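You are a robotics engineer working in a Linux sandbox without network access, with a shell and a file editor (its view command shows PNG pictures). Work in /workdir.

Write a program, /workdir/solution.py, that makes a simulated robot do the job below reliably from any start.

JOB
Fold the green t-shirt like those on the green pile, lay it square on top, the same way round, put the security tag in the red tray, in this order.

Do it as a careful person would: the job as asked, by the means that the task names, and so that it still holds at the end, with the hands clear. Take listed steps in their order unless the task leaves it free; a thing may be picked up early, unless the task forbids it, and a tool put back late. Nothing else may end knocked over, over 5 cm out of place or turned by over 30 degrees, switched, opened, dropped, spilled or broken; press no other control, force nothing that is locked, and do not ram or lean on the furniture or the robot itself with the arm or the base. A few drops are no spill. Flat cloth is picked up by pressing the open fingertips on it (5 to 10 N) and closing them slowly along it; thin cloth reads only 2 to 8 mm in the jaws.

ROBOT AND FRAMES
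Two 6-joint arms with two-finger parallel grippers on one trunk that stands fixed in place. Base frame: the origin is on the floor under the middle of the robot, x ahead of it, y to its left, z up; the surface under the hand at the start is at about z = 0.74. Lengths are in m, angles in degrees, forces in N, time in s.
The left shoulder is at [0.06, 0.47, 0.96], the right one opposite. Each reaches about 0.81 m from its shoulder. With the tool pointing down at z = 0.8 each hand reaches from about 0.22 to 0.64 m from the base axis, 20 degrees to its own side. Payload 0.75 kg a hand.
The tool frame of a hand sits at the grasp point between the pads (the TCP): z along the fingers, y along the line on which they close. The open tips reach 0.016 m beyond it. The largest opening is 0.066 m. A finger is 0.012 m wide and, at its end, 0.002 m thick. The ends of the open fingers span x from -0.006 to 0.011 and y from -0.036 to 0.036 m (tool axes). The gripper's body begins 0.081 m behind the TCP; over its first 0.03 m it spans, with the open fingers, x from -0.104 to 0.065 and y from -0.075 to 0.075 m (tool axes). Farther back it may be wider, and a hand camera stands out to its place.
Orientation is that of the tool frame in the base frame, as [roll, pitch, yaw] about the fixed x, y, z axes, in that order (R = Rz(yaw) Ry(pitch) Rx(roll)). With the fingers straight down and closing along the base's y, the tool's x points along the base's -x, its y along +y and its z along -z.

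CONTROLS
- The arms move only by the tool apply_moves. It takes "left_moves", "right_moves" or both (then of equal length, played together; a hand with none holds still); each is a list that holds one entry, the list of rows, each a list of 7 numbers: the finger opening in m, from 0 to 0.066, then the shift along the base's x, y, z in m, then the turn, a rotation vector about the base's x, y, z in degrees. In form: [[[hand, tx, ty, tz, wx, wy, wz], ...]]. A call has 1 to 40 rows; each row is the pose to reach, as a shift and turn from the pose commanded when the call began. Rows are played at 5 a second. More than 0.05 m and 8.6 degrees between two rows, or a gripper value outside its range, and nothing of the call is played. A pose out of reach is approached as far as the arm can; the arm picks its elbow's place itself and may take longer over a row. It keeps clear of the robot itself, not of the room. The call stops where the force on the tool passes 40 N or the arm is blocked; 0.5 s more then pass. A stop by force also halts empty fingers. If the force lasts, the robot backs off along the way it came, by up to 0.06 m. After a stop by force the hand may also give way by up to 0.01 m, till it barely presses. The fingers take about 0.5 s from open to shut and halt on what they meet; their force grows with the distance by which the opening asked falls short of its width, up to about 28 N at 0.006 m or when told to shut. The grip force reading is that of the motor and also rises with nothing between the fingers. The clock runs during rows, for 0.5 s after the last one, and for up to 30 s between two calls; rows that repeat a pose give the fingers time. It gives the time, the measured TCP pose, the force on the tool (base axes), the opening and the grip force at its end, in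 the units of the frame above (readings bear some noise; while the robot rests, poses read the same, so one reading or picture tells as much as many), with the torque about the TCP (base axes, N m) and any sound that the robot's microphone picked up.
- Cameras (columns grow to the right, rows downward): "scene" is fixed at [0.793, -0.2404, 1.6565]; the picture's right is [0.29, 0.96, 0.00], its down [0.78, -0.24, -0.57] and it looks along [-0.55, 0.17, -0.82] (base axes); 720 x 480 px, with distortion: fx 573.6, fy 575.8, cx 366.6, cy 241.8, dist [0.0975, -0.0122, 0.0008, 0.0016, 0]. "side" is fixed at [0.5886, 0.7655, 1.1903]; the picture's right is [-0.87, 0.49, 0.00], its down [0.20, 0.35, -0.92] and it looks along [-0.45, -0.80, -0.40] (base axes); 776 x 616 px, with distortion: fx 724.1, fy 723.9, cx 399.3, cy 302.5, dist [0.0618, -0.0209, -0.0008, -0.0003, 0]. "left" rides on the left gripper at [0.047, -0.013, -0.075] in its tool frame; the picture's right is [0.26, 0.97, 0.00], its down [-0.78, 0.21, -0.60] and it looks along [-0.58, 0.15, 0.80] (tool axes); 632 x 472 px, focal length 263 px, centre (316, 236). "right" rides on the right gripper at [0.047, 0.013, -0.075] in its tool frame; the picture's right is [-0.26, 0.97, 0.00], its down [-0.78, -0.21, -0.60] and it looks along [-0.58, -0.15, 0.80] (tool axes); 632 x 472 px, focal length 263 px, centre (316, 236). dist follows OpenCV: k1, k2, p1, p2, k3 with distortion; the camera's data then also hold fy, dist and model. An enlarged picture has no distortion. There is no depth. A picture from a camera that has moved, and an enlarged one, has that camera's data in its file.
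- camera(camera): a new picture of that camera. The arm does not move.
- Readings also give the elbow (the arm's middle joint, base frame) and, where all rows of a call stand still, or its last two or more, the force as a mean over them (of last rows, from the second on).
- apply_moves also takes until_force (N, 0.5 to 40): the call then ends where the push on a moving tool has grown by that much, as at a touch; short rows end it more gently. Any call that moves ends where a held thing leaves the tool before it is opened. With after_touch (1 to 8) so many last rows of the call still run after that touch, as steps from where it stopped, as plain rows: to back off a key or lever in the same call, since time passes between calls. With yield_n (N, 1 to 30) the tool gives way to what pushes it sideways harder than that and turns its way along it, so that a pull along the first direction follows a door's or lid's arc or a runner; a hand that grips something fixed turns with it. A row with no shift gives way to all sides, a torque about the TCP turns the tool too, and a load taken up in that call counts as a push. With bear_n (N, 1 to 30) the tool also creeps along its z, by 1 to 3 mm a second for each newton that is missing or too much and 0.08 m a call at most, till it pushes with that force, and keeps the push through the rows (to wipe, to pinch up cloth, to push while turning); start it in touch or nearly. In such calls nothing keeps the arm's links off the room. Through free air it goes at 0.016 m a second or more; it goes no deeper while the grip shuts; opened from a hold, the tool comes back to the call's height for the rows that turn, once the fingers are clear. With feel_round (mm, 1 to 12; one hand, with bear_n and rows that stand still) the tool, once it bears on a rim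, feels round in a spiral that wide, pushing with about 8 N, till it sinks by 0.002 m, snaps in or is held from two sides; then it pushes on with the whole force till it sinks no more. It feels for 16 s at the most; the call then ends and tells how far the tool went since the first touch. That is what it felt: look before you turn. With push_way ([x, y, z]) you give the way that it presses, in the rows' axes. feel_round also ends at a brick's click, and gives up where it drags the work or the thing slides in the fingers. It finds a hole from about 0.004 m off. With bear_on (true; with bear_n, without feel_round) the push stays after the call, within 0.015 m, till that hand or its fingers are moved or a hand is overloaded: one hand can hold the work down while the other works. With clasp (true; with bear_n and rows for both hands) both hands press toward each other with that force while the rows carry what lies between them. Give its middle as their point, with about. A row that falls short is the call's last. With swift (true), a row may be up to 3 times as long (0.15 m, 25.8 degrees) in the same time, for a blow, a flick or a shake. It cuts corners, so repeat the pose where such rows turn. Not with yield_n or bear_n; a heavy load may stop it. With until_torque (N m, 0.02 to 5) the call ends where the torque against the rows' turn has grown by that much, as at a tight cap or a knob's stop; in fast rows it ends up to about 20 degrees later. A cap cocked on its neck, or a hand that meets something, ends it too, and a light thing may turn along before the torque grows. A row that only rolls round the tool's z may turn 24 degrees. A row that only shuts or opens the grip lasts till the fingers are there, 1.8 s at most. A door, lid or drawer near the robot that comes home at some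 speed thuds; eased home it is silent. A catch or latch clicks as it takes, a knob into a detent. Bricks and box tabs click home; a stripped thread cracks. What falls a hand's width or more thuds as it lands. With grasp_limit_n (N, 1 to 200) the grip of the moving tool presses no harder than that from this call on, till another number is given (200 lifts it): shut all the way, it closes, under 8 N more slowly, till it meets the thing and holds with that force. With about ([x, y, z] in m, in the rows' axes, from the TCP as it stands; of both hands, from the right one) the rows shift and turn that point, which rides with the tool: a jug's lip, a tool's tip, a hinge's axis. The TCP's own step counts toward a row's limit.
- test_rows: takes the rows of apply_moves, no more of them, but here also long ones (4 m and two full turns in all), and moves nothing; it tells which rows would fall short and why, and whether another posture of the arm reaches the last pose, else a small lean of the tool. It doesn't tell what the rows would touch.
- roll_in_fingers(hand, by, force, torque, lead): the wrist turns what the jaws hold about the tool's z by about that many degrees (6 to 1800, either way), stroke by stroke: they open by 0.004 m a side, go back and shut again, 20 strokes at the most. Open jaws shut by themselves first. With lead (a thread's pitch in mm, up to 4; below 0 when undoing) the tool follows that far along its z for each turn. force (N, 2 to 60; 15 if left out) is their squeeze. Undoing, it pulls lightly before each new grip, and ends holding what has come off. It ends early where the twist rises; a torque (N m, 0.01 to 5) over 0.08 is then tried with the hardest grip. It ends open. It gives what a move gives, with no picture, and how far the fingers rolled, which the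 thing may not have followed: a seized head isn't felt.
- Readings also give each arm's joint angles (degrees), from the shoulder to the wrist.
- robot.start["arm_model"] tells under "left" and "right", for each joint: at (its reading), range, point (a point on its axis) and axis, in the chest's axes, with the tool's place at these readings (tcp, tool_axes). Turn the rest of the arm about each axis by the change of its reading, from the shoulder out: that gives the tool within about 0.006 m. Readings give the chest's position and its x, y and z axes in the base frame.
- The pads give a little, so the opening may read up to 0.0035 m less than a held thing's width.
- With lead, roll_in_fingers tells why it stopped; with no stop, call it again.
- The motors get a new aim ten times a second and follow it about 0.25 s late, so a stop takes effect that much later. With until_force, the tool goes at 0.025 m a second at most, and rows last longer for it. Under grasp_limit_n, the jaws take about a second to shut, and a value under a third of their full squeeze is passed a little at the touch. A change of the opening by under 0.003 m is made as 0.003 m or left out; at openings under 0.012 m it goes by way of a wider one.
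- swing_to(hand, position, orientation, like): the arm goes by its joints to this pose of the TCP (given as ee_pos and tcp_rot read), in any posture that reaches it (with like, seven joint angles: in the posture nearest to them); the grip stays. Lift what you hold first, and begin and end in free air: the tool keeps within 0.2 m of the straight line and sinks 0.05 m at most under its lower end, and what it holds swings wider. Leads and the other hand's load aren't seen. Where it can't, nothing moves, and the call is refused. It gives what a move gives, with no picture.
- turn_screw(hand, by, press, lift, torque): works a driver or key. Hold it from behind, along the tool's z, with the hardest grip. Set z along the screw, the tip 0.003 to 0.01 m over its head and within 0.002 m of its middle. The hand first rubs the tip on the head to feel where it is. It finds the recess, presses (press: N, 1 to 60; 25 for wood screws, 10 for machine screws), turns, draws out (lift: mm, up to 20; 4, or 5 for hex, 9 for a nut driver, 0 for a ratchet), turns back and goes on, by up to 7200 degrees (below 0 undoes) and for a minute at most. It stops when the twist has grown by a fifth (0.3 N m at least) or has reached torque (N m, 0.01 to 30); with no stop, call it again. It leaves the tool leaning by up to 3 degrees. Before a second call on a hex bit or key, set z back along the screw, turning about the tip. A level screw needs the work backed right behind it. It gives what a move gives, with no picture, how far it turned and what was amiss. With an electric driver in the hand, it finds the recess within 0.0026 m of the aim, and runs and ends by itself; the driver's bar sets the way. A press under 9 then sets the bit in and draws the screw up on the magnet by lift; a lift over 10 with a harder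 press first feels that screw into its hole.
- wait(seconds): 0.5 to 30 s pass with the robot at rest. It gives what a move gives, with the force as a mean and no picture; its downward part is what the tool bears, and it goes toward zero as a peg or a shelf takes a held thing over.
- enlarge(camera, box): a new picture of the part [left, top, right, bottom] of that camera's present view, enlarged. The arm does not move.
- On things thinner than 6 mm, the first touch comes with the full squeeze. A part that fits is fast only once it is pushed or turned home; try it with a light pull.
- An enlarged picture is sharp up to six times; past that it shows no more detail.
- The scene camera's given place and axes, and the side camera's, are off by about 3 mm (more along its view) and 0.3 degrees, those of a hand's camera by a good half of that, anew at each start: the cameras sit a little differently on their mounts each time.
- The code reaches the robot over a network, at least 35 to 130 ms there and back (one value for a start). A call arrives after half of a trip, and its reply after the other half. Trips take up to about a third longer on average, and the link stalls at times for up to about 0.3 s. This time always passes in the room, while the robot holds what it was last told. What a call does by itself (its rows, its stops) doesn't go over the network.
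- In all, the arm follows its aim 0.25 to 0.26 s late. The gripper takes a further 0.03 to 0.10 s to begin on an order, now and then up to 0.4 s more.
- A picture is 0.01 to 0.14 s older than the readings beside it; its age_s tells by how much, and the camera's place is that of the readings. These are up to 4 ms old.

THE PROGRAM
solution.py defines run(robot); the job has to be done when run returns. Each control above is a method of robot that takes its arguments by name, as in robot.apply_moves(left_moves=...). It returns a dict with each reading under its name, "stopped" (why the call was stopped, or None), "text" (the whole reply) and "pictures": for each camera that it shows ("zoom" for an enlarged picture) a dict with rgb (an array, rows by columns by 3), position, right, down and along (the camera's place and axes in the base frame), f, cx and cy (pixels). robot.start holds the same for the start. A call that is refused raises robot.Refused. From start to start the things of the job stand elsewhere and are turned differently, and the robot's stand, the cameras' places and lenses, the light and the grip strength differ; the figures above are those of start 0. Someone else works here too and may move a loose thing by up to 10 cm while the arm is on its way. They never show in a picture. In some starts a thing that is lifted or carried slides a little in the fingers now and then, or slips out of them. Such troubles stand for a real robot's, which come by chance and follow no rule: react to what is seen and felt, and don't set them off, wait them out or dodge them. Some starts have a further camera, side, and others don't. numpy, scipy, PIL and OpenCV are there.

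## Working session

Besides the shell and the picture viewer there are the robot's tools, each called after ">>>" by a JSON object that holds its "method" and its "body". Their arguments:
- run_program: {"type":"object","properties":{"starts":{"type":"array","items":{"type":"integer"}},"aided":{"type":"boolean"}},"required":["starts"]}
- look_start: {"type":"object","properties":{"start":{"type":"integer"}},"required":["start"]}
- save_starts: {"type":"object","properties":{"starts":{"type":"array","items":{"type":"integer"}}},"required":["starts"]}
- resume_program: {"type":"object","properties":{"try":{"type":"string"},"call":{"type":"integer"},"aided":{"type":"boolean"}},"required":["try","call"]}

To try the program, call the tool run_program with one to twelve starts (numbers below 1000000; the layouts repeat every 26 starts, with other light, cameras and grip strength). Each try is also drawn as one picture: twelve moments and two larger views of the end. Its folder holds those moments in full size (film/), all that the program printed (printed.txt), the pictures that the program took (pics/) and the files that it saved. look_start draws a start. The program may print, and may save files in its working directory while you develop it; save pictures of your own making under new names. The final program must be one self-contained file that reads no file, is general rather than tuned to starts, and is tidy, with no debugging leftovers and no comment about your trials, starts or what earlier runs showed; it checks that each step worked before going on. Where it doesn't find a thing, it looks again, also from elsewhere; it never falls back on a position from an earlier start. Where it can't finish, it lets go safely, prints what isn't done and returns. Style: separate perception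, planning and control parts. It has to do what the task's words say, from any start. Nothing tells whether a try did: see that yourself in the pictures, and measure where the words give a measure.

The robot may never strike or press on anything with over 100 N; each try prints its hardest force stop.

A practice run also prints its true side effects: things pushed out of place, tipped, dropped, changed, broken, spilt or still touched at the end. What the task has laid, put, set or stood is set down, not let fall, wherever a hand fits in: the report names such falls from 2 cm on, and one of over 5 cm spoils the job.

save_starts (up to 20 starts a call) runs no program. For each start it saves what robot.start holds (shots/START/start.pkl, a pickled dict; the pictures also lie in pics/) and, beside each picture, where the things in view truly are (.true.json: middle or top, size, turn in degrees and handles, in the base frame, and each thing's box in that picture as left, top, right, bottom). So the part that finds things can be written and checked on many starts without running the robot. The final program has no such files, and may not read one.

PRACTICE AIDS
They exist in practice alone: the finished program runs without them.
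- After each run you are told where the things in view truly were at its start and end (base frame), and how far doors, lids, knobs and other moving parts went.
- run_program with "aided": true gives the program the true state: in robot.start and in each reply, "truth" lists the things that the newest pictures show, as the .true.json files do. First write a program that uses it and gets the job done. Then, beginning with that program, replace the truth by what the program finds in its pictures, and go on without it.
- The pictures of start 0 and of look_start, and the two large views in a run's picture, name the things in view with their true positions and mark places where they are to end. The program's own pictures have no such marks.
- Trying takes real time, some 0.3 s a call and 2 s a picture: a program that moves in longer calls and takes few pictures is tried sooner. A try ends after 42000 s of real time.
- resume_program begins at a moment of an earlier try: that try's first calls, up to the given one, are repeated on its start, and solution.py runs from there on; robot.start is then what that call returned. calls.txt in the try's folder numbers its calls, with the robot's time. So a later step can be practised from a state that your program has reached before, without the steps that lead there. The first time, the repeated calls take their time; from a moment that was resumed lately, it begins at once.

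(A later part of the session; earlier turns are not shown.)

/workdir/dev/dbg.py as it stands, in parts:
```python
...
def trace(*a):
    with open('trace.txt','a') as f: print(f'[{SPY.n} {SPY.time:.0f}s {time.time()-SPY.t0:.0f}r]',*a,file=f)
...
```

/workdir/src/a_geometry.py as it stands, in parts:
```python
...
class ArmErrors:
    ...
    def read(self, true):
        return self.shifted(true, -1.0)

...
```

>>> {"method": "run_program", "body": {"starts": [53,54,55,59,60,64,67,69,72,75,76,77], "aided": true}}

```text
start 53: the program ran to its end; ended at 634 s after 380 calls; force stops 0; side effects: none; picture: runs/021_start53/film.png
truly, at the start (base frame, m): green t-shirt middle [0.404, 0.125, 0.768], its own corners (two of the hem, then the upper outer ends) [[0.428, 0.051, 0.742], [0.361, 0.121, 0.741], [0.486, 0.154, 0.741], [0.453, 0.122, 0.776]], the middle of its top edge [0.447, 0.133, 0.769], 22% lying open; security tag middle [0.366, -0.263, 0.751], turned 178.0 degrees; red tray top [0.413, 0.339, 0.744], turned 103.0 degrees; red tray middle [0.413, 0.339, 0.755], turned -77.0 degrees; folded green t-shirt middle [0.603, -0.305, 0.792], turned -116.0 degrees; folded green t-shirt middle [0.601, -0.309, 0.771], turned -115.0 degrees; folded green t-shirt middle [0.608, -0.305, 0.75], turned -118.0 degrees
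truly, at the end (base frame, m): green t-shirt middle [0.597, -0.305, 0.813], its own corners (two of the hem, then the upper outer ends) [[0.717, -0.224, 0.78], [0.638, -0.39, 0.807], [0.618, -0.374, 0.811], [0.686, -0.29, 0.807]], the middle of its top edge [0.691, -0.379, 0.788], 32% lying open; security tag middle [0.412, 0.338, 0.755], turned -179.0 degrees; red tray top [0.412, 0.339, 0.744], turned 103.0 degrees; red tray middle [0.412, 0.339, 0.755], turned -77.0 degrees; folded green t-shirt middle [0.593, -0.303, 0.792], turned -114.0 degrees; folded green t-shirt middle [0.591, -0.302, 0.771], turned -110.0 degrees; folded green t-shirt middle [0.593, -0.297, 0.75], turned -110.0 degrees
Not done: lay it square on the pile

start 54: the program ran to its end; ended at 582 s after 359 calls; force stops 0; side effects: none; picture: runs/021_start54/film.png
truly, at the start (base frame, m): green t-shirt middle [0.466, -0.164, 0.768], its own corners (two of the hem, then the upper outer ends) [[0.532, -0.205, 0.742], [0.437, -0.195, 0.741], [0.51, -0.089, 0.741], [0.506, -0.135, 0.776]], the middle of its top edge [0.494, -0.13, 0.769], 22% lying open; security tag middle [0.322, -0.431, 0.751], turned 81.0 degrees; red tray top [0.49, 0.141, 0.744], turned 120.0 degrees; red tray middle [0.49, 0.141, 0.755], turned -60.0 degrees
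truly, at the end (base frame, m): green t-shirt middle [0.532, -0.524, 0.816], its own corners (two of the hem, then the upper outer ends) [[0.669, -0.517, 0.804], [0.576, -0.592, 0.807], [0.581, -0.544, 0.824], [0.534, -0.575, 0.819]], the middle of its top edge [0.646, -0.546, 0.809], 28% lying open; security tag middle [0.491, 0.143, 0.755], turned 81.0 degrees; red tray top [0.49, 0.143, 0.744], turned 120.0 degrees; folded green t-shirt middle [0.558, -0.527, 0.792], turned -107.0 degrees; folded green t-shirt middle [0.555, -0.532, 0.771], turned -104.0 degrees; folded green t-shirt middle [0.56, -0.524, 0.75], turned -106.0 degrees

start 55: the program ran to its end; ended at 613 s after 381 calls; force stops 0; side effects: none; picture: runs/021_start55/film.png
truly, at the start (base frame, m): green t-shirt middle [0.411, -0.118, 0.768], its own corners (two of the hem, then the upper outer ends) [[0.479, -0.155, 0.742], [0.383, -0.15, 0.741], [0.453, -0.041, 0.741], [0.45, -0.087, 0.776]], the middle of its top edge [0.438, -0.082, 0.769], 22% lying open; security tag middle [0.325, -0.407, 0.751], turned 148.0 degrees; red tray top [0.354, 0.108, 0.744], turned 69.0 degrees; red tray middle [0.354, 0.108, 0.755], turned -111.0 degrees; folded green t-shirt middle [0.504, -0.589, 0.792], turned -76.0 degrees; folded green t-shirt middle [0.51, -0.592, 0.771], turned -74.0 degrees; folded green t-shirt middle [0.514, -0.583, 0.75], turned -77.0 degrees
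truly, at the end (base frame, m): green t-shirt middle [0.493, -0.585, 0.816], its own corners (two of the hem, then the upper outer ends) [[0.573, -0.519, 0.809], [0.587, -0.661, 0.805], [0.524, -0.571, 0.824], [0.538, -0.535, 0.81]], the middle of its top edge [0.604, -0.567, 0.797], 28% lying open; security tag middle [0.408, 0.248, 0.755], turned 105.0 degrees; red tray top [0.409, 0.253, 0.744], turned 67.0 degrees; red tray middle [0.409, 0.253, 0.755], turned -113.0 degrees; folded green t-shirt middle [0.487, -0.587, 0.792], turned -79.0 degrees; folded green t-shirt middle [0.5, -0.584, 0.771], turned -76.0 degrees; folded green t-shirt middle [0.504, -0.573, 0.75], turned -78.0 degrees

start 59: the program ran to its end; ended at 661 s after 422 calls; force stops 6, the hardest at 47 N; side effects: none; picture: runs/021_start59/film.png
truly, at the start (base frame, m): green t-shirt middle [0.425, -0.086, 0.768], its own corners (two of the hem, then the upper outer ends) [[0.463, -0.154, 0.742], [0.385, -0.098, 0.741], [0.501, -0.042, 0.741], [0.475, -0.08, 0.776]], the middle of its top edge [0.467, -0.069, 0.769], 22% lying open; security tag middle [0.281, -0.292, 0.751], turned 52.0 degrees; red tray top [0.403, 0.283, 0.744], turned 98.0 degrees; red tray middle [0.403, 0.283, 0.755], turned -82.0 degrees; folded green t-shirt middle [0.5, -0.465, 0.792], turned -74.0 degrees; folded green t-shirt middle [0.506, -0.469, 0.771], turned -73.0 degrees; folded green t-shirt middle [0.51, -0.46, 0.75], turned -75.0 degrees
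truly, at the end (base frame, m): green t-shirt middle [0.476, -0.471, 0.815], its own corners (two of the hem, then the upper outer ends) [[0.56, -0.384, 0.811], [0.592, -0.535, 0.812], [0.533, -0.482, 0.808], [0.515, -0.421, 0.81]], the middle of its top edge [0.584, -0.442, 0.804], 29% lying open; security tag middle [0.313, -0.013, 0.751], turned 69.0 degrees; red tray top [0.403, 0.283, 0.744], turned 99.0 degrees; red tray middle [0.403, 0.283, 0.755], turned -81.0 degrees
Stopped: the tag did not get into the tray
Not done: put the tag in the tray

start 60: the program ran to its end; ended at 556 s after 303 calls; force stops 0; side effects: none; picture: runs/021_start60/film.png
truly, at the start (base frame, m): green t-shirt middle [0.489, 0.224, 0.768], its own corners (two of the hem, then the upper outer ends) [[0.527, 0.156, 0.742], [0.449, 0.212, 0.741], [0.565, 0.268, 0.741], [0.539, 0.23, 0.776]], the middle of its top edge [0.531, 0.24, 0.769], 22% lying open; security tag middle [0.478, -0.378, 0.751], turned -50.0 degrees; red tray top [0.498, 0.406, 0.744], turned 112.0 degrees; folded green t-shirt middle [0.531, -0.17, 0.792], turned -99.0 degrees; folded green t-shirt middle [0.533, -0.183, 0.771], turned -98.0 degrees; folded green t-shirt middle [0.539, -0.179, 0.75], turned -100.0 degrees
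truly, at the end (base frame, m): green t-shirt middle [0.535, -0.15, 0.815], its own corners (two of the hem, then the upper outer ends) [[0.662, -0.083, 0.749], [0.613, -0.153, 0.804], [0.511, -0.148, 0.817], [0.501, -0.209, 0.817]], the middle of its top edge [0.623, -0.176, 0.816], 28% lying open; security tag middle [0.496, 0.408, 0.755], turned -20.0 degrees; red tray top [0.498, 0.406, 0.744], turned 112.0 degrees; red tray middle [0.498, 0.406, 0.755], turned -68.0 degrees; folded green t-shirt middle [0.528, -0.151, 0.792], turned -100.0 degrees; folded green t-shirt middle [0.529, -0.165, 0.771], turned -98.0 degrees

start 64: the program ran to its end; ended at 562 s after 332 calls; force stops 0; side effects: none; picture: runs/021_start64/film.png
truly, at the start (base frame, m): green t-shirt middle [0.549, 0.164, 0.768], its own corners (two of the hem, then the upper outer ends) [[0.62, 0.132, 0.742], [0.524, 0.13, 0.741], [0.584, 0.244, 0.741], [0.586, 0.198, 0.776]], the middle of its top edge [0.573, 0.201, 0.769], 22% lying open; security tag middle [0.458, -0.169, 0.751], turned 28.0 degrees; red tray top [0.464, 0.42, 0.744], turned 76.0 degrees; red tray middle [0.464, 0.42, 0.755], turned -104.0 degrees; folded green t-shirt middle [0.554, -0.339, 0.792], turned -72.0 degrees; folded green t-shirt middle [0.56, -0.345, 0.771], turned -71.0 degrees; folded green t-shirt middle [0.563, -0.335, 0.75], turned -74.0 degrees
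truly, at the end (base frame, m): green t-shirt middle [0.526, -0.344, 0.815], its own corners (two of the hem, then the upper outer ends) [[0.601, -0.262, 0.809], [0.612, -0.399, 0.809], [0.55, -0.333, 0.815], [0.576, -0.301, 0.823]], the middle of its top edge [0.647, -0.31, 0.804], 32% lying open; security tag middle [0.466, 0.418, 0.755], turned 28.0 degrees; red tray top [0.464, 0.42, 0.744], turned 76.0 degrees; red tray middle [0.464, 0.42, 0.755], turned -104.0 degrees; folded green t-shirt middle [0.539, -0.339, 0.792], turned -72.0 degrees; folded green t-shirt middle [0.543, -0.34, 0.771], turned -69.0 degrees; folded green t-shirt middle [0.544, -0.33, 0.75], turned -71.0 degrees

start 67: the program ran to its end; ended at 594 s after 342 calls; force stops 0; side effects: none; picture: runs/021_start67/film.png
truly, at the start (base frame, m): green t-shirt middle [0.604, -0.102, 0.768], its own corners (two of the hem, then the upper outer ends) [[0.662, -0.154, 0.742], [0.569, -0.127, 0.741], [0.662, -0.036, 0.741], [0.649, -0.081, 0.776]], the middle of its top edge [0.638, -0.073, 0.769], 22% lying open; security tag middle [0.505, -0.375, 0.751], turned -74.0 degrees; red tray top [0.475, 0.246, 0.744], turned 72.0 degrees; red tray middle [0.475, 0.246, 0.755], turned -108.0 degrees
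truly, at the end (base frame, m): green t-shirt middle [0.594, -0.583, 0.813], its own corners (two of the hem, then the upper outer ends) [[0.712, -0.506, 0.786], [0.626, -0.678, 0.814], [0.589, -0.643, 0.817], [0.683, -0.567, 0.806]], the middle of its top edge [0.697, -0.636, 0.787], 32% lying open; security tag middle [0.474, 0.239, 0.755], turned -76.0 degrees; red tray top [0.473, 0.247, 0.744], turned 72.0 degrees; red tray middle [0.473, 0.247, 0.755], turned -108.0 degrees; folded green t-shirt middle [0.585, -0.583, 0.792], turned -111.0 degrees; folded green t-shirt middle [0.589, -0.583, 0.771], turned -107.0 degrees; folded green t-shirt middle [0.592, -0.576, 0.75], turned -107.0 degrees

start 69: the program ran to its end; ended at 582 s after 352 calls; force stops 1, the hardest at 47 N; side effects: none; picture: runs/021_start69/film.png
truly, at the start (base frame, m): green t-shirt middle [0.553, -0.184, 0.768], its own corners (two of the hem, then the upper outer ends) [[0.581, -0.257, 0.742], [0.511, -0.191, 0.741], [0.634, -0.152, 0.741], [0.603, -0.185, 0.777]], the middle of its top edge [0.597, -0.174, 0.769], 22% lying open; security tag middle [0.327, -0.4, 0.751], turned 85.0 degrees; red tray top [0.412, 0.147, 0.744], turned 61.0 degrees; red tray middle [0.412, 0.147, 0.755], turned -119.0 degrees; folded green t-shirt middle [0.587, -0.642, 0.792], turned -73.0 degrees; folded green t-shirt middle [0.593, -0.646, 0.771], turned -72.0 degrees; folded green t-shirt middle [0.597, -0.637, 0.75], turned -75.0 degrees
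truly, at the end (base frame, m): green t-shirt middle [0.562, -0.643, 0.816], its own corners (two of the hem, then the upper outer ends) [[0.628, -0.571, 0.811], [0.658, -0.697, 0.81], [0.619, -0.722, 0.817], [0.611, -0.634, 0.807]], the middle of its top edge [0.683, -0.623, 0.804], 30% lying open; security tag middle [0.41, 0.147, 0.755], turned 79.0 degrees; red tray top [0.409, 0.148, 0.744], turned 61.0 degrees; red tray middle [0.409, 0.148, 0.755], turned -119.0 degrees; folded green t-shirt middle [0.578, -0.636, 0.792], turned -79.0 degrees

start 72: the program ran to its end; ended at 609 s after 345 calls; force stops 0; side effects: none; picture: runs/021_start72/film.png
truly, at the start (base frame, m): green t-shirt middle [0.509, 0.153, 0.768], its own corners (two of the hem, then the upper outer ends) [[0.574, 0.109, 0.742], [0.479, 0.124, 0.741], [0.557, 0.226, 0.741], [0.551, 0.18, 0.776]], the middle of its top edge [0.539, 0.186, 0.769], 22% lying open; security tag middle [0.408, -0.153, 0.751], turned 160.0 degrees; red tray top [0.377, 0.383, 0.744], turned 60.0 degrees; red tray middle [0.377, 0.383, 0.755], turned -120.0 degrees; folded green t-shirt middle [0.633, -0.2, 0.792], turned -98.0 degrees; folded green t-shirt middle [0.635, -0.213, 0.771], turned -97.0 degrees; folded green t-shirt middle [0.641, -0.21, 0.75], turned -100.0 degrees
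truly, at the end (base frame, m): green t-shirt middle [0.636, -0.194, 0.811], its own corners (two of the hem, then the upper outer ends) [[0.724, -0.138, 0.809], [0.693, -0.315, 0.763], [0.694, -0.197, 0.811], [0.716, -0.136, 0.813]], the middle of its top edge [0.746, -0.232, 0.79], 33% lying open; security tag middle [0.377, 0.38, 0.755], turned 160.0 degrees; red tray top [0.378, 0.381, 0.744], turned 60.0 degrees; red tray middle [0.378, 0.381, 0.755], turned -120.0 degrees

start 75: the program ran to its end; ended at 495 s after 292 calls; force stops 0; side effects: none; picture: runs/021_start75/film.png
truly, at the start (base frame, m): green t-shirt middle [0.485, -0.194, 0.768], its own corners (two of the hem, then the upper outer ends) [[0.526, -0.26, 0.742], [0.445, -0.209, 0.741], [0.558, -0.147, 0.741], [0.534, -0.186, 0.776]], the middle of its top edge [0.525, -0.176, 0.769], 22% lying open; security tag middle [0.296, -0.434, 0.751], turned 156.0 degrees; red tray top [0.353, 0.057, 0.744], turned 73.0 degrees; red tray middle [0.353, 0.057, 0.755], turned -107.0 degrees; folded green t-shirt middle [0.541, -0.501, 0.792], turned -98.0 degrees; folded green t-shirt middle [0.543, -0.513, 0.771], turned -97.0 degrees; folded green t-shirt middle [0.549, -0.51, 0.75], turned -100.0 degrees
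truly, at the end (base frame, m): green t-shirt middle [0.518, -0.508, 0.813], its own corners (two of the hem, then the upper outer ends) [[0.605, -0.415, 0.803], [0.589, -0.616, 0.805], [0.572, -0.504, 0.817], [0.564, -0.457, 0.807]], the middle of its top edge [0.636, -0.542, 0.804], 32% lying open; security tag middle [0.35, 0.061, 0.755], turned 154.0 degrees; red tray top [0.351, 0.059, 0.744], turned 73.0 degrees; folded green t-shirt middle [0.527, -0.507, 0.792], turned -99.0 degrees; folded green t-shirt middle [0.532, -0.51, 0.771], turned -96.0 degrees; folded green t-shirt middle [0.536, -0.504, 0.75], turned -97.0 degrees

start 76: the program ran to its end; ended at 510 s after 307 calls; force stops 0; side effects: none; picture: runs/021_start76/film.png
truly, at the start (base frame, m): green t-shirt middle [0.452, 0.067, 0.768], its own corners (two of the hem, then the upper outer ends) [[0.49, -0.001, 0.742], [0.412, 0.055, 0.741], [0.528, 0.11, 0.741], [0.502, 0.073, 0.777]], the middle of its top edge [0.494, 0.083, 0.769], 22% lying open; security tag middle [0.257, -0.436, 0.751], turned -49.0 degrees; red tray top [0.371, 0.301, 0.744], turned 87.0 degrees; red tray middle [0.371, 0.301, 0.755], turned -93.0 degrees; folded green t-shirt middle [0.452, -0.36, 0.792], turned -61.0 degrees; folded green t-shirt middle [0.458, -0.369, 0.771], turned -60.0 degrees; folded green t-shirt middle [0.46, -0.361, 0.75], turned -63.0 degrees
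truly, at the end (base frame, m): green t-shirt middle [0.462, -0.349, 0.816], its own corners (two of the hem, then the upper outer ends) [[0.512, -0.289, 0.812], [0.532, -0.391, 0.811], [0.509, -0.348, 0.812], [0.512, -0.298, 0.807]], the middle of its top edge [0.575, -0.305, 0.787], 29% lying open; security tag middle [0.372, 0.304, 0.755], turned 24.0 degrees; red tray top [0.374, 0.303, 0.744], turned 88.0 degrees; folded green t-shirt middle [0.462, -0.347, 0.792], turned -65.0 degrees; folded green t-shirt middle [0.468, -0.351, 0.771], turned -62.0 degrees; red tray middle [0.374, 0.303, 0.755], turned -92.0 degrees; folded green t-shirt middle [0.47, -0.344, 0.75], turned -64.0 degrees

start 77: the program ran to its end; ended at 510 s after 300 calls; force stops 0; side effects: none; picture: runs/021_start77/film.png
truly, at the start (base frame, m): green t-shirt middle [0.445, 0.061, 0.768], its own corners (two of the hem, then the upper outer ends) [[0.504, 0.011, 0.742], [0.411, 0.036, 0.741], [0.5, 0.129, 0.741], [0.489, 0.084, 0.776]], the middle of its top edge [0.478, 0.091, 0.769], 22% lying open; security tag middle [0.318, -0.341, 0.751], turned 46.0 degrees; red tray top [0.385, 0.256, 0.744], turned 126.0 degrees; red tray middle [0.385, 0.256, 0.755], turned -54.0 degrees; folded green t-shirt middle [0.524, -0.429, 0.792], turned -118.0 degrees; folded green t-shirt middle [0.522, -0.432, 0.771], turned -116.0 degrees; folded green t-shirt middle [0.529, -0.429, 0.75], turned -119.0 degrees
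truly, at the end (base frame, m): green t-shirt middle [0.506, -0.426, 0.815], its own corners (two of the hem, then the upper outer ends) [[0.617, -0.408, 0.807], [0.54, -0.544, 0.807], [0.563, -0.425, 0.816], [0.545, -0.448, 0.807]], the middle of its top edge [0.608, -0.486, 0.804], 29% lying open; security tag middle [0.383, 0.254, 0.755], turned 47.0 degrees; red tray top [0.387, 0.256, 0.744], turned 126.0 degrees; folded green t-shirt middle [0.516, -0.43, 0.792], turned -117.0 degrees; folded green t-shirt middle [0.517, -0.428, 0.771], turned -112.0 degrees; red tray middle [0.387, 0.256, 0.755], turned -54.0 degrees; folded green t-shirt middle [0.522, -0.422, 0.75], turned -114.0 degrees
```

```bash
cd /workdir; for s in 53 54 55 59 60 64 67 69 72 75 76 77; do echo "--$s"; grep -h "variant\|STOP\|LETGO\|NOTE\|MOVED\|Trace" runs/021_start$s/trace.txt | cut -c1-190 | awk '!s[substr($0,index($0,"]"),40)]++' | head -6; done; grep -h -A1 "tray \[" runs/021_start55/trace.txt | cut -c1-190 | grep -v "^--" | head -30
```

```text
--53
[33 35s 100r] variant 1 (0.025, 0.022)
--54
[33 36s 99r] variant 2 (0.01, 0.0)
[90 145s 629r] NOTE  as far as the arm can: row 9 (row 9: the arm is stretched; short by 0.028 m and 6.0 degrees)
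[121 199s 944r] LETGO <run_path>.Trouble: a hand fell short of its pose
--55
[33 36s 105r] variant 3 (0.025, 0.022)
[129 225s 1067r] NOTE  row 15 (row 15: joint 5 at its end (1 is at the shoulder); short by 0.011 m and 3.0 degrees)
--59
[33 34s 98r] variant 7 (0.01, 0.0)
[146 226s 1016r] MOVED?
[279 446s 1816r] STOP apply_moves stopped in row 2 (right hand): the force on the tool passed its limit at 41 N (the readings are from after the stop); the commanded pose is now the measured
[279 446s 1816r] LETGO at 41 N (the readings are from after the stop); the commanded pose is now the measured one
[301 478s 1836r] LETGO at 44 N (the readings are from after the stop); the commanded pose is now the measured one
[324 511s 1856r] LETGO at 43 N (the readings are from after the stop); the commanded pose is now the measured one
--60
[33 37s 102r] variant 8 (0.025, 0.022)
[158 299s 1489r] NOTE arm can: row 2 (row 2: the arm would meet the robot's body; short by 0.005 m and 3.0 degrees)
[158 299s 1489r] LETGO <run_path>.Trouble: a hand fell short of its pose
--64
[33 35s 102r] variant 12 (0.01, 0.0)
[74 123s 477r] NOTE s far as the arm can: row 13 (row 13: the arm is stretched; short by 0.024 m and 6.0 degrees)
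[99 168s 736r] NOTE s far as the arm can: row 14 (row 14: the arm is stretched; short by 0.021 m and 7.0 degrees)
[145 241s 1059r] NOTE  row 15 (row 15: joint 5 at its end (1 is at the shoulder); short by 0.013 m and 4.0 degrees)
[157 264s 1142r] NOTE s far as the arm can: row 15 (row 15: the arm is stretched; short by 0.022 m and 7.0 degrees)
--67
[33 37s 110r] variant 15 (0.025, 0.022)
[89 160s 680r] NOTE s far as the arm can: row 11 (row 11: the arm is stretched; short by 0.025 m and 6.0 degrees)
[148 257s 1130r] NOTE  row 15 (row 15: joint 5 at its end (1 is at the shoulder); short by 0.015 m and 5.0 degrees)
--69
[33 36s 93r] variant 17 (0.01, 0.0)
[122 207s 942r] LETGO <run_path>.Trouble: a hand fell short of its pose
[157 257s 1112r] STOP apply_moves stopped in row 4 (right hand): the force on the tool passed its limit at 47 N (the readings are from after the stop) (hand on the other arm); the commanded 
[157 257s 1112r] LETGO e from after the stop) (hand on the other arm); the commanded pose is now the measured one
--72
[33 36s 99r] variant 20 (0.025, 0.022)
--75
[33 36s 108r] variant 23 (0.01, 0.0)
--76
[33 33s 101r] variant 24 (0.025, 0.022)
[71 114s 543r] NOTE  row 11 (row 11: joint 5 at its end (1 is at the shoulder); short by 0.012 m and 3.0 degrees)
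[71 114s 543r] NOTE s far as the arm can: row 11 (row 11: the arm is stretched; short by 0.025 m and 5.0 degrees)
[133 222s 1074r] NOTE  row 15 (row 15: joint 5 at its end (1 is at the shoulder); short by 0.01 m and 3.0 degrees)
--77
[33 37s 105r] variant 25 (0.01, 0.0)
[79 132s 507r] NOTE  as far as the arm can: row 9 (row 9: the arm is stretched; short by 0.029 m and 7.0 degrees)
[33 36s 87r] found tray [  0.359   0.108 -20.878]
[33 36s 87r]   true [('securi', [0.325, -0.407, 0.751], 148.0), ('folded', [0.504, -0.589, 0.792], -76.0), ('folded', [0.51, -0.592, 0.771], -74.0), ('folded', [0.514, -0.583, 0.75], -77.0),
[33 36s 105r] cal 0.4 edges 0.236 0.446 place [0.7   0.015 0.   ] pile [ 0.508 -0.589 12.   ] tray [  0.359   0.108 -20.878] tag [ 0.329 -0.408  3.582]
[33 36s 105r] variant 3 (0.025, 0.022)
[35 49s 111r] approached tray [  0.36    0.108 -20.361]
[40 57s 114r] grasped left [0.378 0.151 0.753] 0.0034
[48 70s 122r] found tray [ 0.338  0.373 -0.242]
[48 70s 122r]   true [('securi', [0.325, -0.407, 0.751], 148.0), ('red tr', [0.335, 0.372, 0.755], -90.0), ('folded', [0.504, -0.589, 0.792], -76.0), ('folded', [0.51, -0.592, 0.771], -74.0)
[247 435s 2075r] approached tray [ 0.339  0.373 -0.162]
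[252 443s 2079r] grasped left [0.34  0.42  0.753] 0.0034
[262 456s 2088r] found tray [  0.358   0.108 -18.808]
[262 456s 2088r]   true [('securi', [0.292, -0.527, 0.751], 147.0), ('red tr', [0.352, 0.11, 0.755], -110.0)]
[272 472s 2097r] found tray [  0.359   0.109 -19.187]
[272 472s 2097r]   true [('securi', [0.292, -0.527, 0.751], 147.0), ('red tr', [0.352, 0.11, 0.755], -110.0)]
[295 508s 2119r] found tray [  0.358   0.108 -18.488]
[295 508s 2119r]   true [('securi', [0.307, -0.022, 0.751], 134.0), ('red tr', [0.352, 0.11, 0.755], -110.0)]
[327 544s 2143r] found tray [  0.383   0.178 -23.761]
[327 544s 2143r]   true [('securi', [0.352, 0.108, 0.751], 106.0), ('red tr', [0.377, 0.179, 0.755], -114.0)]
[352 573s 2161r] found tray [  0.411   0.25  -23.384]
[352 573s 2161r]   true [('securi', [0.38, 0.18, 0.751], 106.0), ('red tr', [0.404, 0.251, 0.755], -114.0)]
[376 603s 2180r] found tray [  0.413   0.254 -23.227]
[376 603s 2180r]   true [('securi', [0.408, 0.248, 0.755], 105.0), ('red tr', [0.409, 0.253, 0.755], -113.0), ('folded', [0.487, -0.587, 0.792], -79.0), ('folded', [0.5, -0.584, 0.771], -76.
```

```bash
cd /workdir && cat tools/onpile.py; python3 tools/onpile.py 021 ends 250
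```

```text
"""onpile.py run[,run] [which: first|last|all] [w]: the laid shirt in the true pile frame"""
import sys,re; exec(open('/workdir/tools/lib.py').read())
which=sys.argv[2] if len(sys.argv)>2 else 'first'; w=int(sys.argv[3]) if len(sys.argv)>3 else 300; ims=[];lab=[]
for d in sum([bystart(f'/workdir/runs/{r}'+('' if 'start' in r else '_*')) for r in sys.argv[1].split(',')],[]):
    J=[(int(m[0]),[float(x) for x in m[2].split()],m[1]) for m in re.findall(r'\[(\d+) [^\]]*\] JUDGE (\w+) pile \[([^\]]*)\]',open(d+'/trace.txt').read())]
    fs=sorted(glob.glob(d+'/m*_onpile.pkl')); fs={'first':fs[:1],'last':fs[-1:],'ends':fs[:1]+fs[1:][-1:],'all':fs}[which]
    for f in fs:
        n=int(f.split('/')[-1][1:4]); views,t=load_shot(f); fr=np.array(min(J,key=lambda j:abs(j[0]-n))[1])
        g=(np.indices((w,w)).transpose(1,2,0)-w/2)*-0.34/w; P=np.dstack([placed(g,fr),np.full((w,w),PILE_TOP+0.02)])
        def merit(v):
            c=v.sample((~v.hidden).astype(np.uint8),P); return c.mean()**3*((v.pose.p[2]-PILE_TOP)/np.linalg.norm(v.pose.p-at(fr,PILE_TOP)))**3
        v=max(views,key=merit); im=bgr(v.sample(v.image,P,cv2.INTER_LINEAR)).copy(); q=lambda p:tuple(int(round(x)) for x in (w/2-np.array(p)[::-1]*w/0.34))
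        cv2.polylines(im,[np.array([q(p) for p in rectangle(*PILE_SIZE)])],True,(0,0,255),1)
        if t:
            for i,c in enumerate(t['own_corners']+[t['neck']]): cv2.putText(im,'0123n'[i],np.array(q(seen_from(c[:2],fr)))+[-4,4],0,0.45,(255,0,255),1)
        ims.append(im); lab.append(d.split('start')[-1]+' '+str(n))
save(ims,lab,min(len(ims),1800//w),w)
```

View /workdir/view/a.png

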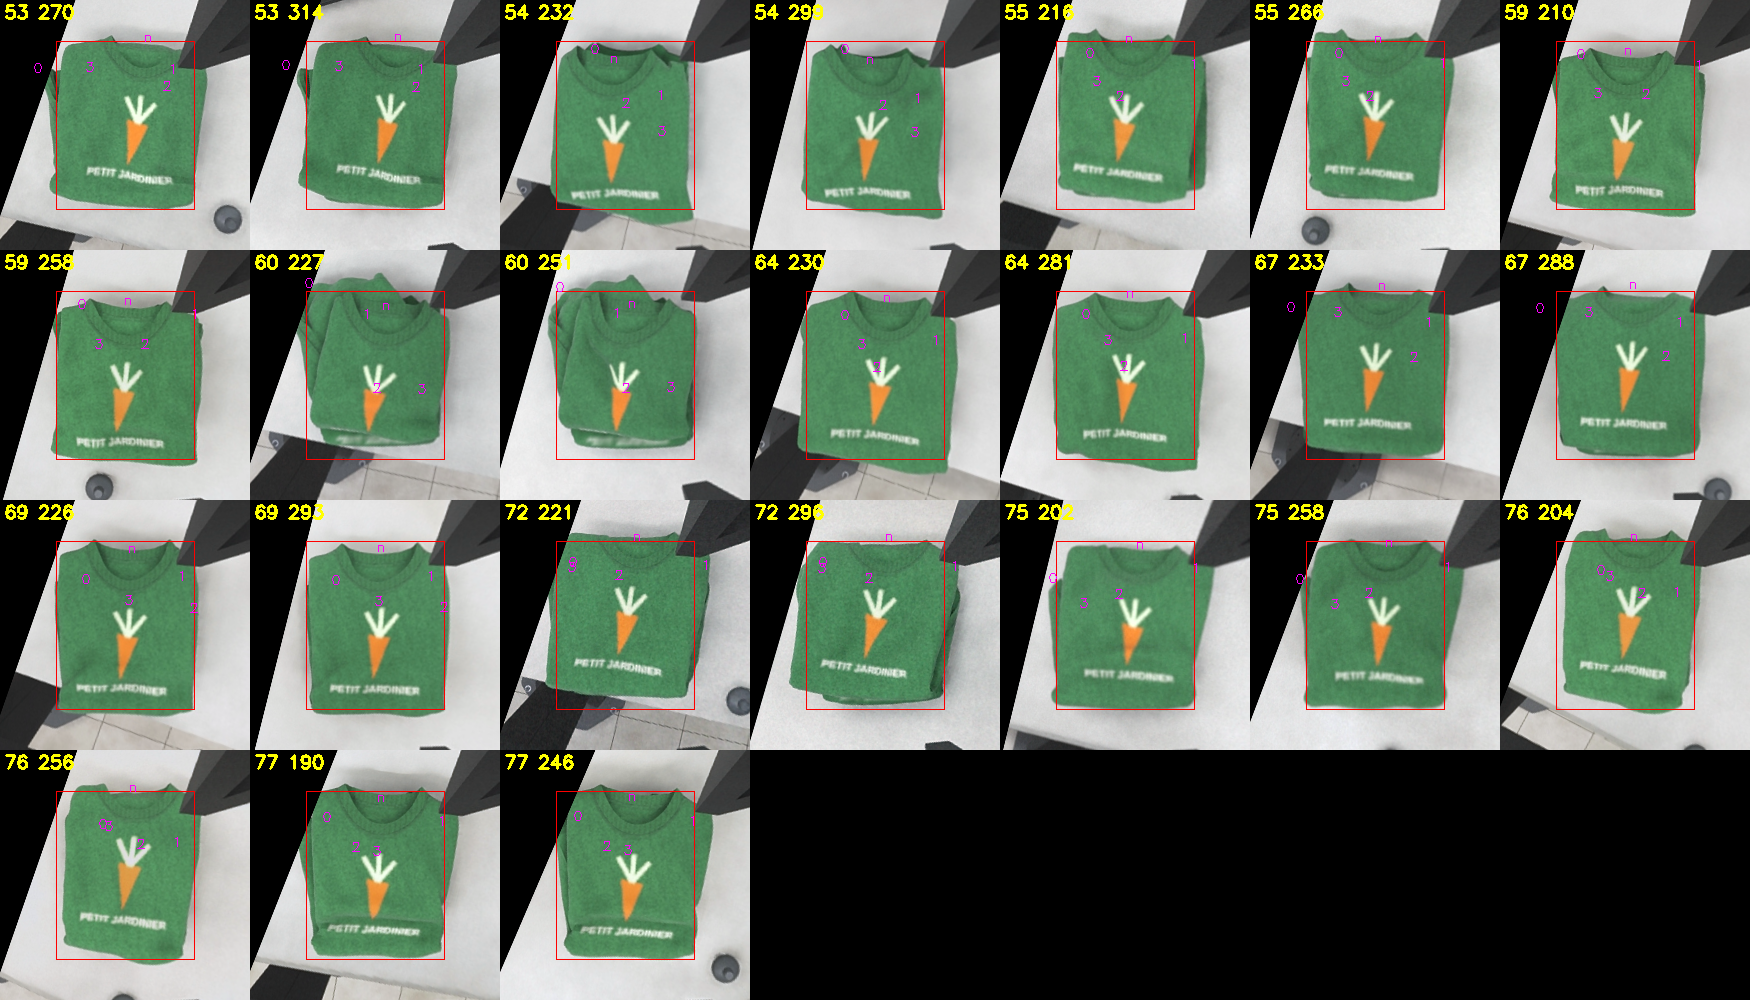

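```bash
cd /workdir && cat > tools/judge.py <<'E'
"""judge.py RUN [v]: per start the last JUDGE line"""
import sys,re,glob,ast,numpy as np
for d in sorted(glob.glob(f'/workdir/runs/{sys.argv[1]}_*'),key=lambda d:int(d.split('start')[-1])):
    T=open(d+'/trace.txt').read(); s=d.split('start')[-1]; v=re.findall(r'variant (.*)',T)
    J=re.findall(r'JUDGE (\w+) pile \[[^\]]*\] corners (\[\[.*?\]\]) neck (\[.*?\]) own (\[\[.*?\]\]) top ([\d.]+)',T)
    if not J: print(s,v,'no judge'); continue
    c,n,o=[np.array(ast.literal_eval(x)) for x in J[-1][1:4]]
    S=re.findall(r'STACK (.*)',T)
    print(s,*v,'x',c[:,0].min(),c[:,0].max(),'y',c[:,1].min(),c[:,1].max(),'neck',n,'own',o.tolist(),'top',J[-1][4],'sq',T.count('JUDGE square'))
    if len(sys.argv)>2:
        print('    corners',c.tolist(),re.sub(r' +',' ',S[0]))
        for l in re.findall(r'HANG (.*)',T)[-3:]: print('    ',re.sub(r' +',' ',l).replace(', ',','))
E
python3 tools/judge.py 021 v
```

```text
53 1 (0.025, 0.022) x -105 122 y -106 103 neck [120 -30] own [[81, 123], [76, -61], [52, -55], [80, 50]] top 0.843 sq 2
    corners [[-105, -85], [101, -106], [122, 80], [-70, 103]] [ 0.034 -0.019 -7. ] collar -0.033 over [ 0.008 0.019 -0.003 0.016] h 0.821
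     4 yaw -48 L [0,75,9] miss [-1 5 -9] [ -7 4 -31] neck [8,16,-215] own [-38,103,-161] [-14,-32,-185] [-11,-37,-159] [-8,69,-145]
     6 yaw 10 L [0,74,-8] miss [ -3 4 -12] [-6 2 2] neck [19,-28,-217] own [-24,78,-184] [-15,-51,-169] [-9,-44,-142] [-3,39,-161]
     8 yaw 9 L [0,73,-10] miss [ 0 1 -22] [-3 0 -4] neck [99,-28,-176] own [77,110,-155] [83,-57,-140] [76,-52,-117] [80,42,-146]
54 2 (0.01, 0.0) x -129 91 y -94 94 neck [90  8] own [[103, 42], [36, -57], [27, -10], [-9, -53]] top 0.84 sq 1
    corners [[-129, -94], [77, -92], [91, 82], [-101, 94]] [-0.001 0.017 3. ] collar 0.023 over [-0.008 0.003 0.023 0.003] h 0.829
     4 yaw -38 L [0,71,6] miss [-1 2 -9] [ -2 -1 -27] neck [2,36,-193] own [-30,76,-208] [-16,-29,-162] [1,9,-134] [-14,-50,-87]
     6 yaw 10 L [0,70,-9] miss [ -2 -3 -12] [-1 -2 0] neck [15,6,-196] own [-36,20,-220] [-35,-38,-148] [-2,-12,-133] [-12,-64,-90]
     8 yaw 10 L [0,70,-11] miss [ -1 0 -23] [ 0 -1 -5] neck [92,4,-169] own [64,2,-162] [60,-52,-123] [67,-14,-110] [21,-56,-89]
55 3 (0.025, 0.022) x -96 125 y -101 93 neck [119  -3] own [[97, 50], [84, -92], [39, 9], [60, 41]] top 0.835 sq 0
    corners [[-79, 93], [-96, -76], [100, -101], [125, 84]] [ 0.028 0.001 -4. ] collar -0.007 over [ 0.006 0.002 -0.003 0.017] h 0.84
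     4 yaw -38 L [0,68,9] miss [ -3 3 -16] [ -9 5 -32] neck [8,24,-210] own [-21,57,-180] [-31,-64,-202] [3,16,-116] [-9,46,-126]
     6 yaw 14 L [0,67,-5] miss [ -5 1 -11] [-6 1 1] neck [30,-5,-212] own [-19,34,-193] [-31,-74,-188] [17,4,-120] [-12,27,-145]
     8 yaw 13 L [0,68,-10] miss [ -3 3 -27] [-5 1 -7] neck [104,-6,-163] own [83,39,-161] [67,-76,-135] [74,2,-91] [72,33,-121]
59 7 (0.01, 0.0) x -107 89 y -106 104 neck [103  -3] own [[97, 59], [83, -94], [42, -26], [43, 37]] top 0.839 sq 0
    corners [[-98, 96], [-107, -96], [79, -106], [89, 104]] [ 0.012 0.001 -5. ] collar -0.009 over [-0.005 0.008 0.001 0.013] h 0.827
     4 yaw -42 L [0,75,10] miss [-2 -1 -8] [ 3 -5 -31] neck [29,41,-188] own [-9,76,-174] [-5,-50,-203] [4,5,-138] [-3,57,-115]
     6 yaw 15 L [0,72,-7] miss [ -3 -2 -12] [-2 5 0] neck [39,7,-191] own [-2,47,-188] [-21,-71,-186] [12,-17,-132] [4,30,-127]
     8 yaw 12 L [0,76,-6] miss [ -1 2 -16] [-5 0 -6] neck [94,5,-170] own [90,66,-161] [88,-86,-163] [72,-19,-116] [65,42,-115]
60 8 (0.025, 0.022) x -80 130 y -92 100 neck [98 -8] own [[120, 90], [84, 13], [-17, 0], [-17, -62]] top 0.84 sq 1
    corners [[-80, -82], [81, -92], [130, 100], [-68, 91]] [ 0.003 -0.003 -10. ] collar -0.023 over [ 0.02 0.017 -0.003 0.003] h 0.833
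     4 yaw -39 L [0,67,10] miss [ -4 1 -18] [-10 4 -34] neck [9,16,-164] own [-60,88,-227] [-54,-42,-227] [-2,-2,-52] [-8,-62,-69]
     6 yaw 10 L [0,66,-3] miss [ -4 2 -10] [-4 3 1] neck [27,-17,-164] own [-27,85,-249] [-58,18,-187] [4,-8,-51] [-4,-64,-56]
     8 yaw 10 L [0,66,-7] miss [ -4 1 -22] [-5 1 -4] neck [104,-21,-124] own [82,87,-155] [44,17,-96] [23,-8,-43] [22,-65,-45]
64 12 (0.01, 0.0) x -122 100 y -100 103 neck [112  -6] own [[83, 54], [51, -80], [12, 2], [47, 25]] top 0.838 sq 2
    corners [[-95, 93], [-122, -95], [82, -100], [100, 103]] [ 0.018 -0.007 -5. ] collar -0.017 over [0.002 0.011 0.016 0.015] h 0.826
     4 yaw -35 L [0,80,7] miss [ 0 1 -9] [ 3 -3 -29] neck [9,16,-210] own [-20,56,-172] [-19,-62,-172] [-8,4,-103] [5,38,-138]
     6 yaw 18 L [0,81,-9] miss [ -3 -1 -11] [ 1 -4 0] neck [28,-18,-211] own [-13,31,-183] [3,-71,-156] [-1,-1,-105] [6,13,-145]
     8 yaw 16 L [0,79,-2] miss [-1 -1 -4] [ 0 -1 -6] neck [86,-4,-188] own [84,50,-151] [69,-73,-145] [43,0,-105] [75,24,-118]
67 15 (0.025, 0.022) x -98 113 y -102 110 neck [124  -9] own [[91, 117], [72, -74], [25, -55], [86, 50]] top 0.834 sq 0
    corners [[-98, -89], [106, -102], [113, 110], [-89, 90]] [ 0.035 0.003 -4. ] collar -0.005 over [ 0.01 0.015 -0.002 0.004] h 0.818
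     4 yaw -41 L [0,75,14] miss [ -2 2 -11] [ -9 5 -33] neck [14,39,-214] own [-9,89,-170] [-14,-29,-186] [-11,-33,-122] [-5,46,-139]
     6 yaw 11 L [0,74,-3] miss [ -4 2 -11] [-5 3 2] neck [31,-4,-220] own [6,77,-192] [-14,-51,-172] [-5,-46,-117] [-4,26,-162]
     8 yaw 11 L [0,74,4] miss [-1 1 -5] [-3 2 -7] neck [117,4,-182] own [64,118,-170] [81,-62,-141] [66,-49,-100] [78,57,-147]
69 17 (0.01, 0.0) x -115 102 y -93 93 neck [106  -7] own [[61, 54], [67, -75], [24, -92], [33, -4]] top 0.834 sq 0
    corners [[-115, 85], [-112, -93], [102, -86], [94, 93]] [ 0.011 -0.003 -3. ] collar -0.009 over [0.001 0.004 0.01 0.003] h 0.831
     4 yaw -34 L [0,74,17] miss [-3 -2 -7] [ -1 -4 -30] neck [15,36,-208] own [-33,82,-154] [-20,-26,-198] [-8,-67,-147] [-11,30,-120]
     6 yaw 19 L [0,74,-2] miss [ -2 -2 -13] [ 1 -1 1] neck [32,3,-213] own [-29,42,-170] [-13,-50,-184] [-4,-77,-135] [-9,4,-141]
     8 yaw 18 L [0,73,5] miss [ 1 2 -4] [-2 1 -6] neck [83,7,-193] own [66,59,-151] [77,-64,-163] [61,-85,-122] [51,3,-130]
72 20 (0.025, 0.022) x -96 124 y -114 107 neck [121 -17] own [[86, 73], [80, -107], [64, 10], [78, 74]] top 0.833 sq 2
    corners [[-96, -82], [100, -114], [124, 82], [-87, 107]] [ 0.035 -0.007 -8. ] collar -0.023 over [ 0.008 0.014 -0.002 0.019] h 0.819
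     4 yaw -38 L [0,68,12] miss [ -3 4 -11] [ -9 4 -31] neck [2,24,-213] own [-20,66,-160] [-42,-88,-202] [4,33,-146] [-13,72,-143]
     6 yaw 10 L [0,66,-5] miss [ -2 3 -13] [-4 5 1] neck [18,-13,-218] own [-14,48,-177] [-37,-112,-187] [15,-3,-155] [-8,52,-161]
     8 yaw 10 L [0,67,3] miss [ 0 0 -2] [-4 0 -5] neck [102,6,-184] own [65,77,-152] [53,-107,-184] [74,19,-130] [64,79,-140]
75 23 (0.01, 0.0) x -106 104 y -124 92 neck [113 -18] own [[63, 103], [78, -98], [44, 10], [29, 55]] top 0.836 sq 1
    corners [[-106, -92], [85, -124], [104, 79], [-105, 92]] [ 0.024 -0.011 -3. ] collar -0.017 over [0.001 0.01 0.001 0.022] h 0.824
     4 yaw -32 L [0,73,19] miss [-1 -1 -8] [ 3 -3 -31] neck [14,20,-210] own [-25,93,-152] [-21,-52,-199] [3,26,-127] [-31,62,-112]
     6 yaw 12 L [0,74,1] miss [ -3 -1 -10] [ 1 -1 2] neck [16,-14,-211] own [-15,56,-173] [-26,-65,-183] [9,7,-134] [-30,35,-128]
     8 yaw 14 L [0,75,8] miss [-1 0 -4] [ 1 -3 -5] neck [82,-6,-189] own [57,90,-152] [66,-84,-172] [62,12,-121] [38,56,-121]
76 24 (0.025, 0.022) x -106 125 y -104 83 neck [120 -10] own [[70, 31], [45, -69], [42, -21], [66, 23]] top 0.837 sq 2
    corners [[-95, 83], [-106, -73], [106, -104], [125, 73]] [ 0.039 -0.008 -6. ] collar -0.02 over [ 0.016 -0.007 0.003 0.004] h 0.828
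     4 yaw -34 L [0,64,5] miss [ -4 2 -11] [ -6 3 -29] neck [7,19,-225] own [-35,62,-156] [-31,-35,-163] [-21,-9,-132] [-23,38,-149]
     6 yaw 24 L [0,64,-9] miss [ -4 1 -13] [-5 0 -2] neck [40,-22,-224] own [-19,31,-176] [-15,-50,-154] [-8,-26,-136] [-14,15,-165]
     8 yaw 22 L [0,64,-2] miss [-1 2 -5] [-3 1 -7] neck [105,1,-195] own [79,42,-150] [68,-60,-140] [62,-17,-125] [73,27,-146]
77 25 (0.01, 0.0) x -108 108 y -106 82 neck [107  -8] own [[80, 65], [73, -91], [40, 26], [34, -3]] top 0.838 sq 0
    corners [[-106, -81], [87, -106], [108, 82], [-108, 81]] [0.014 0.001 0. ] collar 0.001 over [0.007 0.015 0.005 0.009] h 0.814
     4 yaw -31 L [0,65,15] miss [-4 -2 -8] [ -1 -2 -24] neck [2,29,-208] own [-51,83,-156] [-36,-57,-186] [-5,40,-123] [-23,14,-118]
     6 yaw 7 L [0,65,4] miss [ -4 -2 -12] [-2 0 -5] neck [31,13,-209] own [-20,56,-175] [-26,-63,-176] [19,34,-127] [-19,-4,-127]
     8 yaw 8 L [0,67,-5] miss [ -1 0 -29] [ 0 -3 -6] neck [92,-11,-181] own [83,49,-165] [73,-85,-157] [72,19,-117] [59,-12,-119]
```

```bash
cd /workdir && cat > tools/hemw.py <<'E'
"""hemw.py RUN: separation of the hem's corners at each look"""
import sys,re,glob,ast,numpy as np
for d in sorted(glob.glob(f'/workdir/runs/{sys.argv[1]}_*'),key=lambda d:int(d.split('start')[-1])):
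    out=[];st=''; T=open(d+'/trace.txt').read().replace('\n      own',' own')
    for l in T.split('\n'):
        m=re.search(r'== (\w+)',l)
        if m: st=m[1]; out.append('|'+st[0]) if st in('side','half','turn','drape') else 0
        m=re.search(r'\] (seen|pinched|carried).* own (\[.*?\]) (\[.*?\])',l)
        if m and st in('side','half','turn','drape') and m[1]=='seen':
            a,b=np.array(ast.literal_eval(m[2])),np.array(ast.literal_eval(m[3])); out.append(str(round(1000*np.linalg.norm((a-b)[:2]))))
        m=re.search(r'HANG (\d).* own (\[.*?\]) (\[.*?\])',l)
        if m: out.append('h'+str(ast.literal_eval(m[2])[1]-ast.literal_eval(m[3])[1]))
        m=re.search(r'JUDGE drape.* own (\[\[.*?\]\])',l)
        if m: o=ast.literal_eval(m[1]); out.append('='+str(o[0][1]-o[1][1]))
    print(d.split('start')[-1],*out)
E
python3 tools/hemw.py 021; python3 tools/hemw.py 020; cat tools/seq.py; python3 tools/seq.py 021_start53,021_start60,021_start67,021_start75,021_start69,021_start54 200 side,half,turn
```

```text
53 |s 321 319 318 192 105 79 |h 94 |t 101 100 |d h135 h129 h167 =184
54 |s 319 319 258 145 89 |h 98 |t 84 108 106 |d h105 h58 h54 =90
55 |s 272 253 191 79 70 |h 63 |t 61 64 |d h121 h108 h115 =140
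59 |s 304 299 213 98 |h 98 73 |t 74 76 |d h126 h118 h152 =160
60 |s 282 204 107 82 |h |h 43 |t 44 45 44 |d h130 h67 h70 =78
64 |s 326 325 324 325 240 95 |h 89 |t 89 93 95 |d h118 h102 h123 =124
67 |s 316 317 312 218 93 |h 59 |t 59 62 61 |d h118 h128 h180 =188
69 |s 313 313 213 104 |h |h 112 |t 111 108 110 |d h108 h92 h123 =130
72 |s 274 269 205 105 |h 109 |t 103 105 105 |d h154 h160 h184 =182
75 |s 304 231 122 |h 111 |t 108 107 |d h145 h121 h174 =195
76 |s 307 219 101 |h 81 |t 78 70 |d h97 h81 h102 =103
77 |s 298 245 157 |h 146 |t 142 144 |d h140 h119 h134 =155
26 |s 275 264 190 87 |h 96 |t 97 97 |d =118
27 |s 237 185 94 |h 83 |t 82 82 |d =179
29
33 |s 307 236 129 89 |h 78 |t 82 83 |d =207
34 |s 310 227 117 |h 106 |t 105 103 104 |d =136
38
41
42 |s 310 206 113 |h 87 |t 76 77 |d =119
43 |s
46 |s 264 162 104 |h 102 |t 89 83 85 |d =183
48 |s 307 190 74 |h 55 |t 54 57 |d 62 =129
49 |s
"""seq.py run[,run] [w] [tags] : one row of top views per start"""
import sys; exec(open('/workdir/tools/lib.py').read())
import fnmatch
w=int(sys.argv[2]) if len(sys.argv)>2 else 170; tags=sys.argv[3].split(',') if len(sys.argv)>3 else ['*']
rows=[]
for d in sum([bystart(f'/workdir/runs/{r}'+('' if 'start' in r else '_*')) for r in sys.argv[1].split(',')],[]):
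    tr=open(d+'/trace.txt').read(); y0=float(tr.split('place [')[1].split()[1]); pl=[float(x) for x in tr.split('pile [')[1].split(']')[0].split()]; row=[]
    for f in sorted(glob.glob(d+'/m*.png')):
        tag=f.split('/')[-1][5:-4]
        if tag=='start' or not any(fnmatch.fnmatch(tag,t) for t in tags): continue
        im=cv2.imread(f); im=crop(im,pl[0]-.2,pl[0]+.2,pl[1]-.2,pl[1]+.2) if 'pile' in tag else crop(im,0.2,0.78,y0-0.29,y0+0.29)
        im=cv2.resize(im,(w,w),interpolation=cv2.INTER_AREA); cv2.putText(im,d.split('start')[-1]+' '+f.split('/')[-1][1:-4],(2,12),0,0.4,(0,0,200),1); row.append(im)
    if row: rows.append(row)
n=min(max(map(len,rows)),1900//w); out=[]
for r in rows:
    for k in range(0,len(r),n): out.append(np.hstack(r[k:k+n]+[np.zeros((w,w,3),np.uint8)]*(n-len(r[k:k+n]))))
cv2.imwrite('/workdir/view/a.png',np.vstack(out))
```

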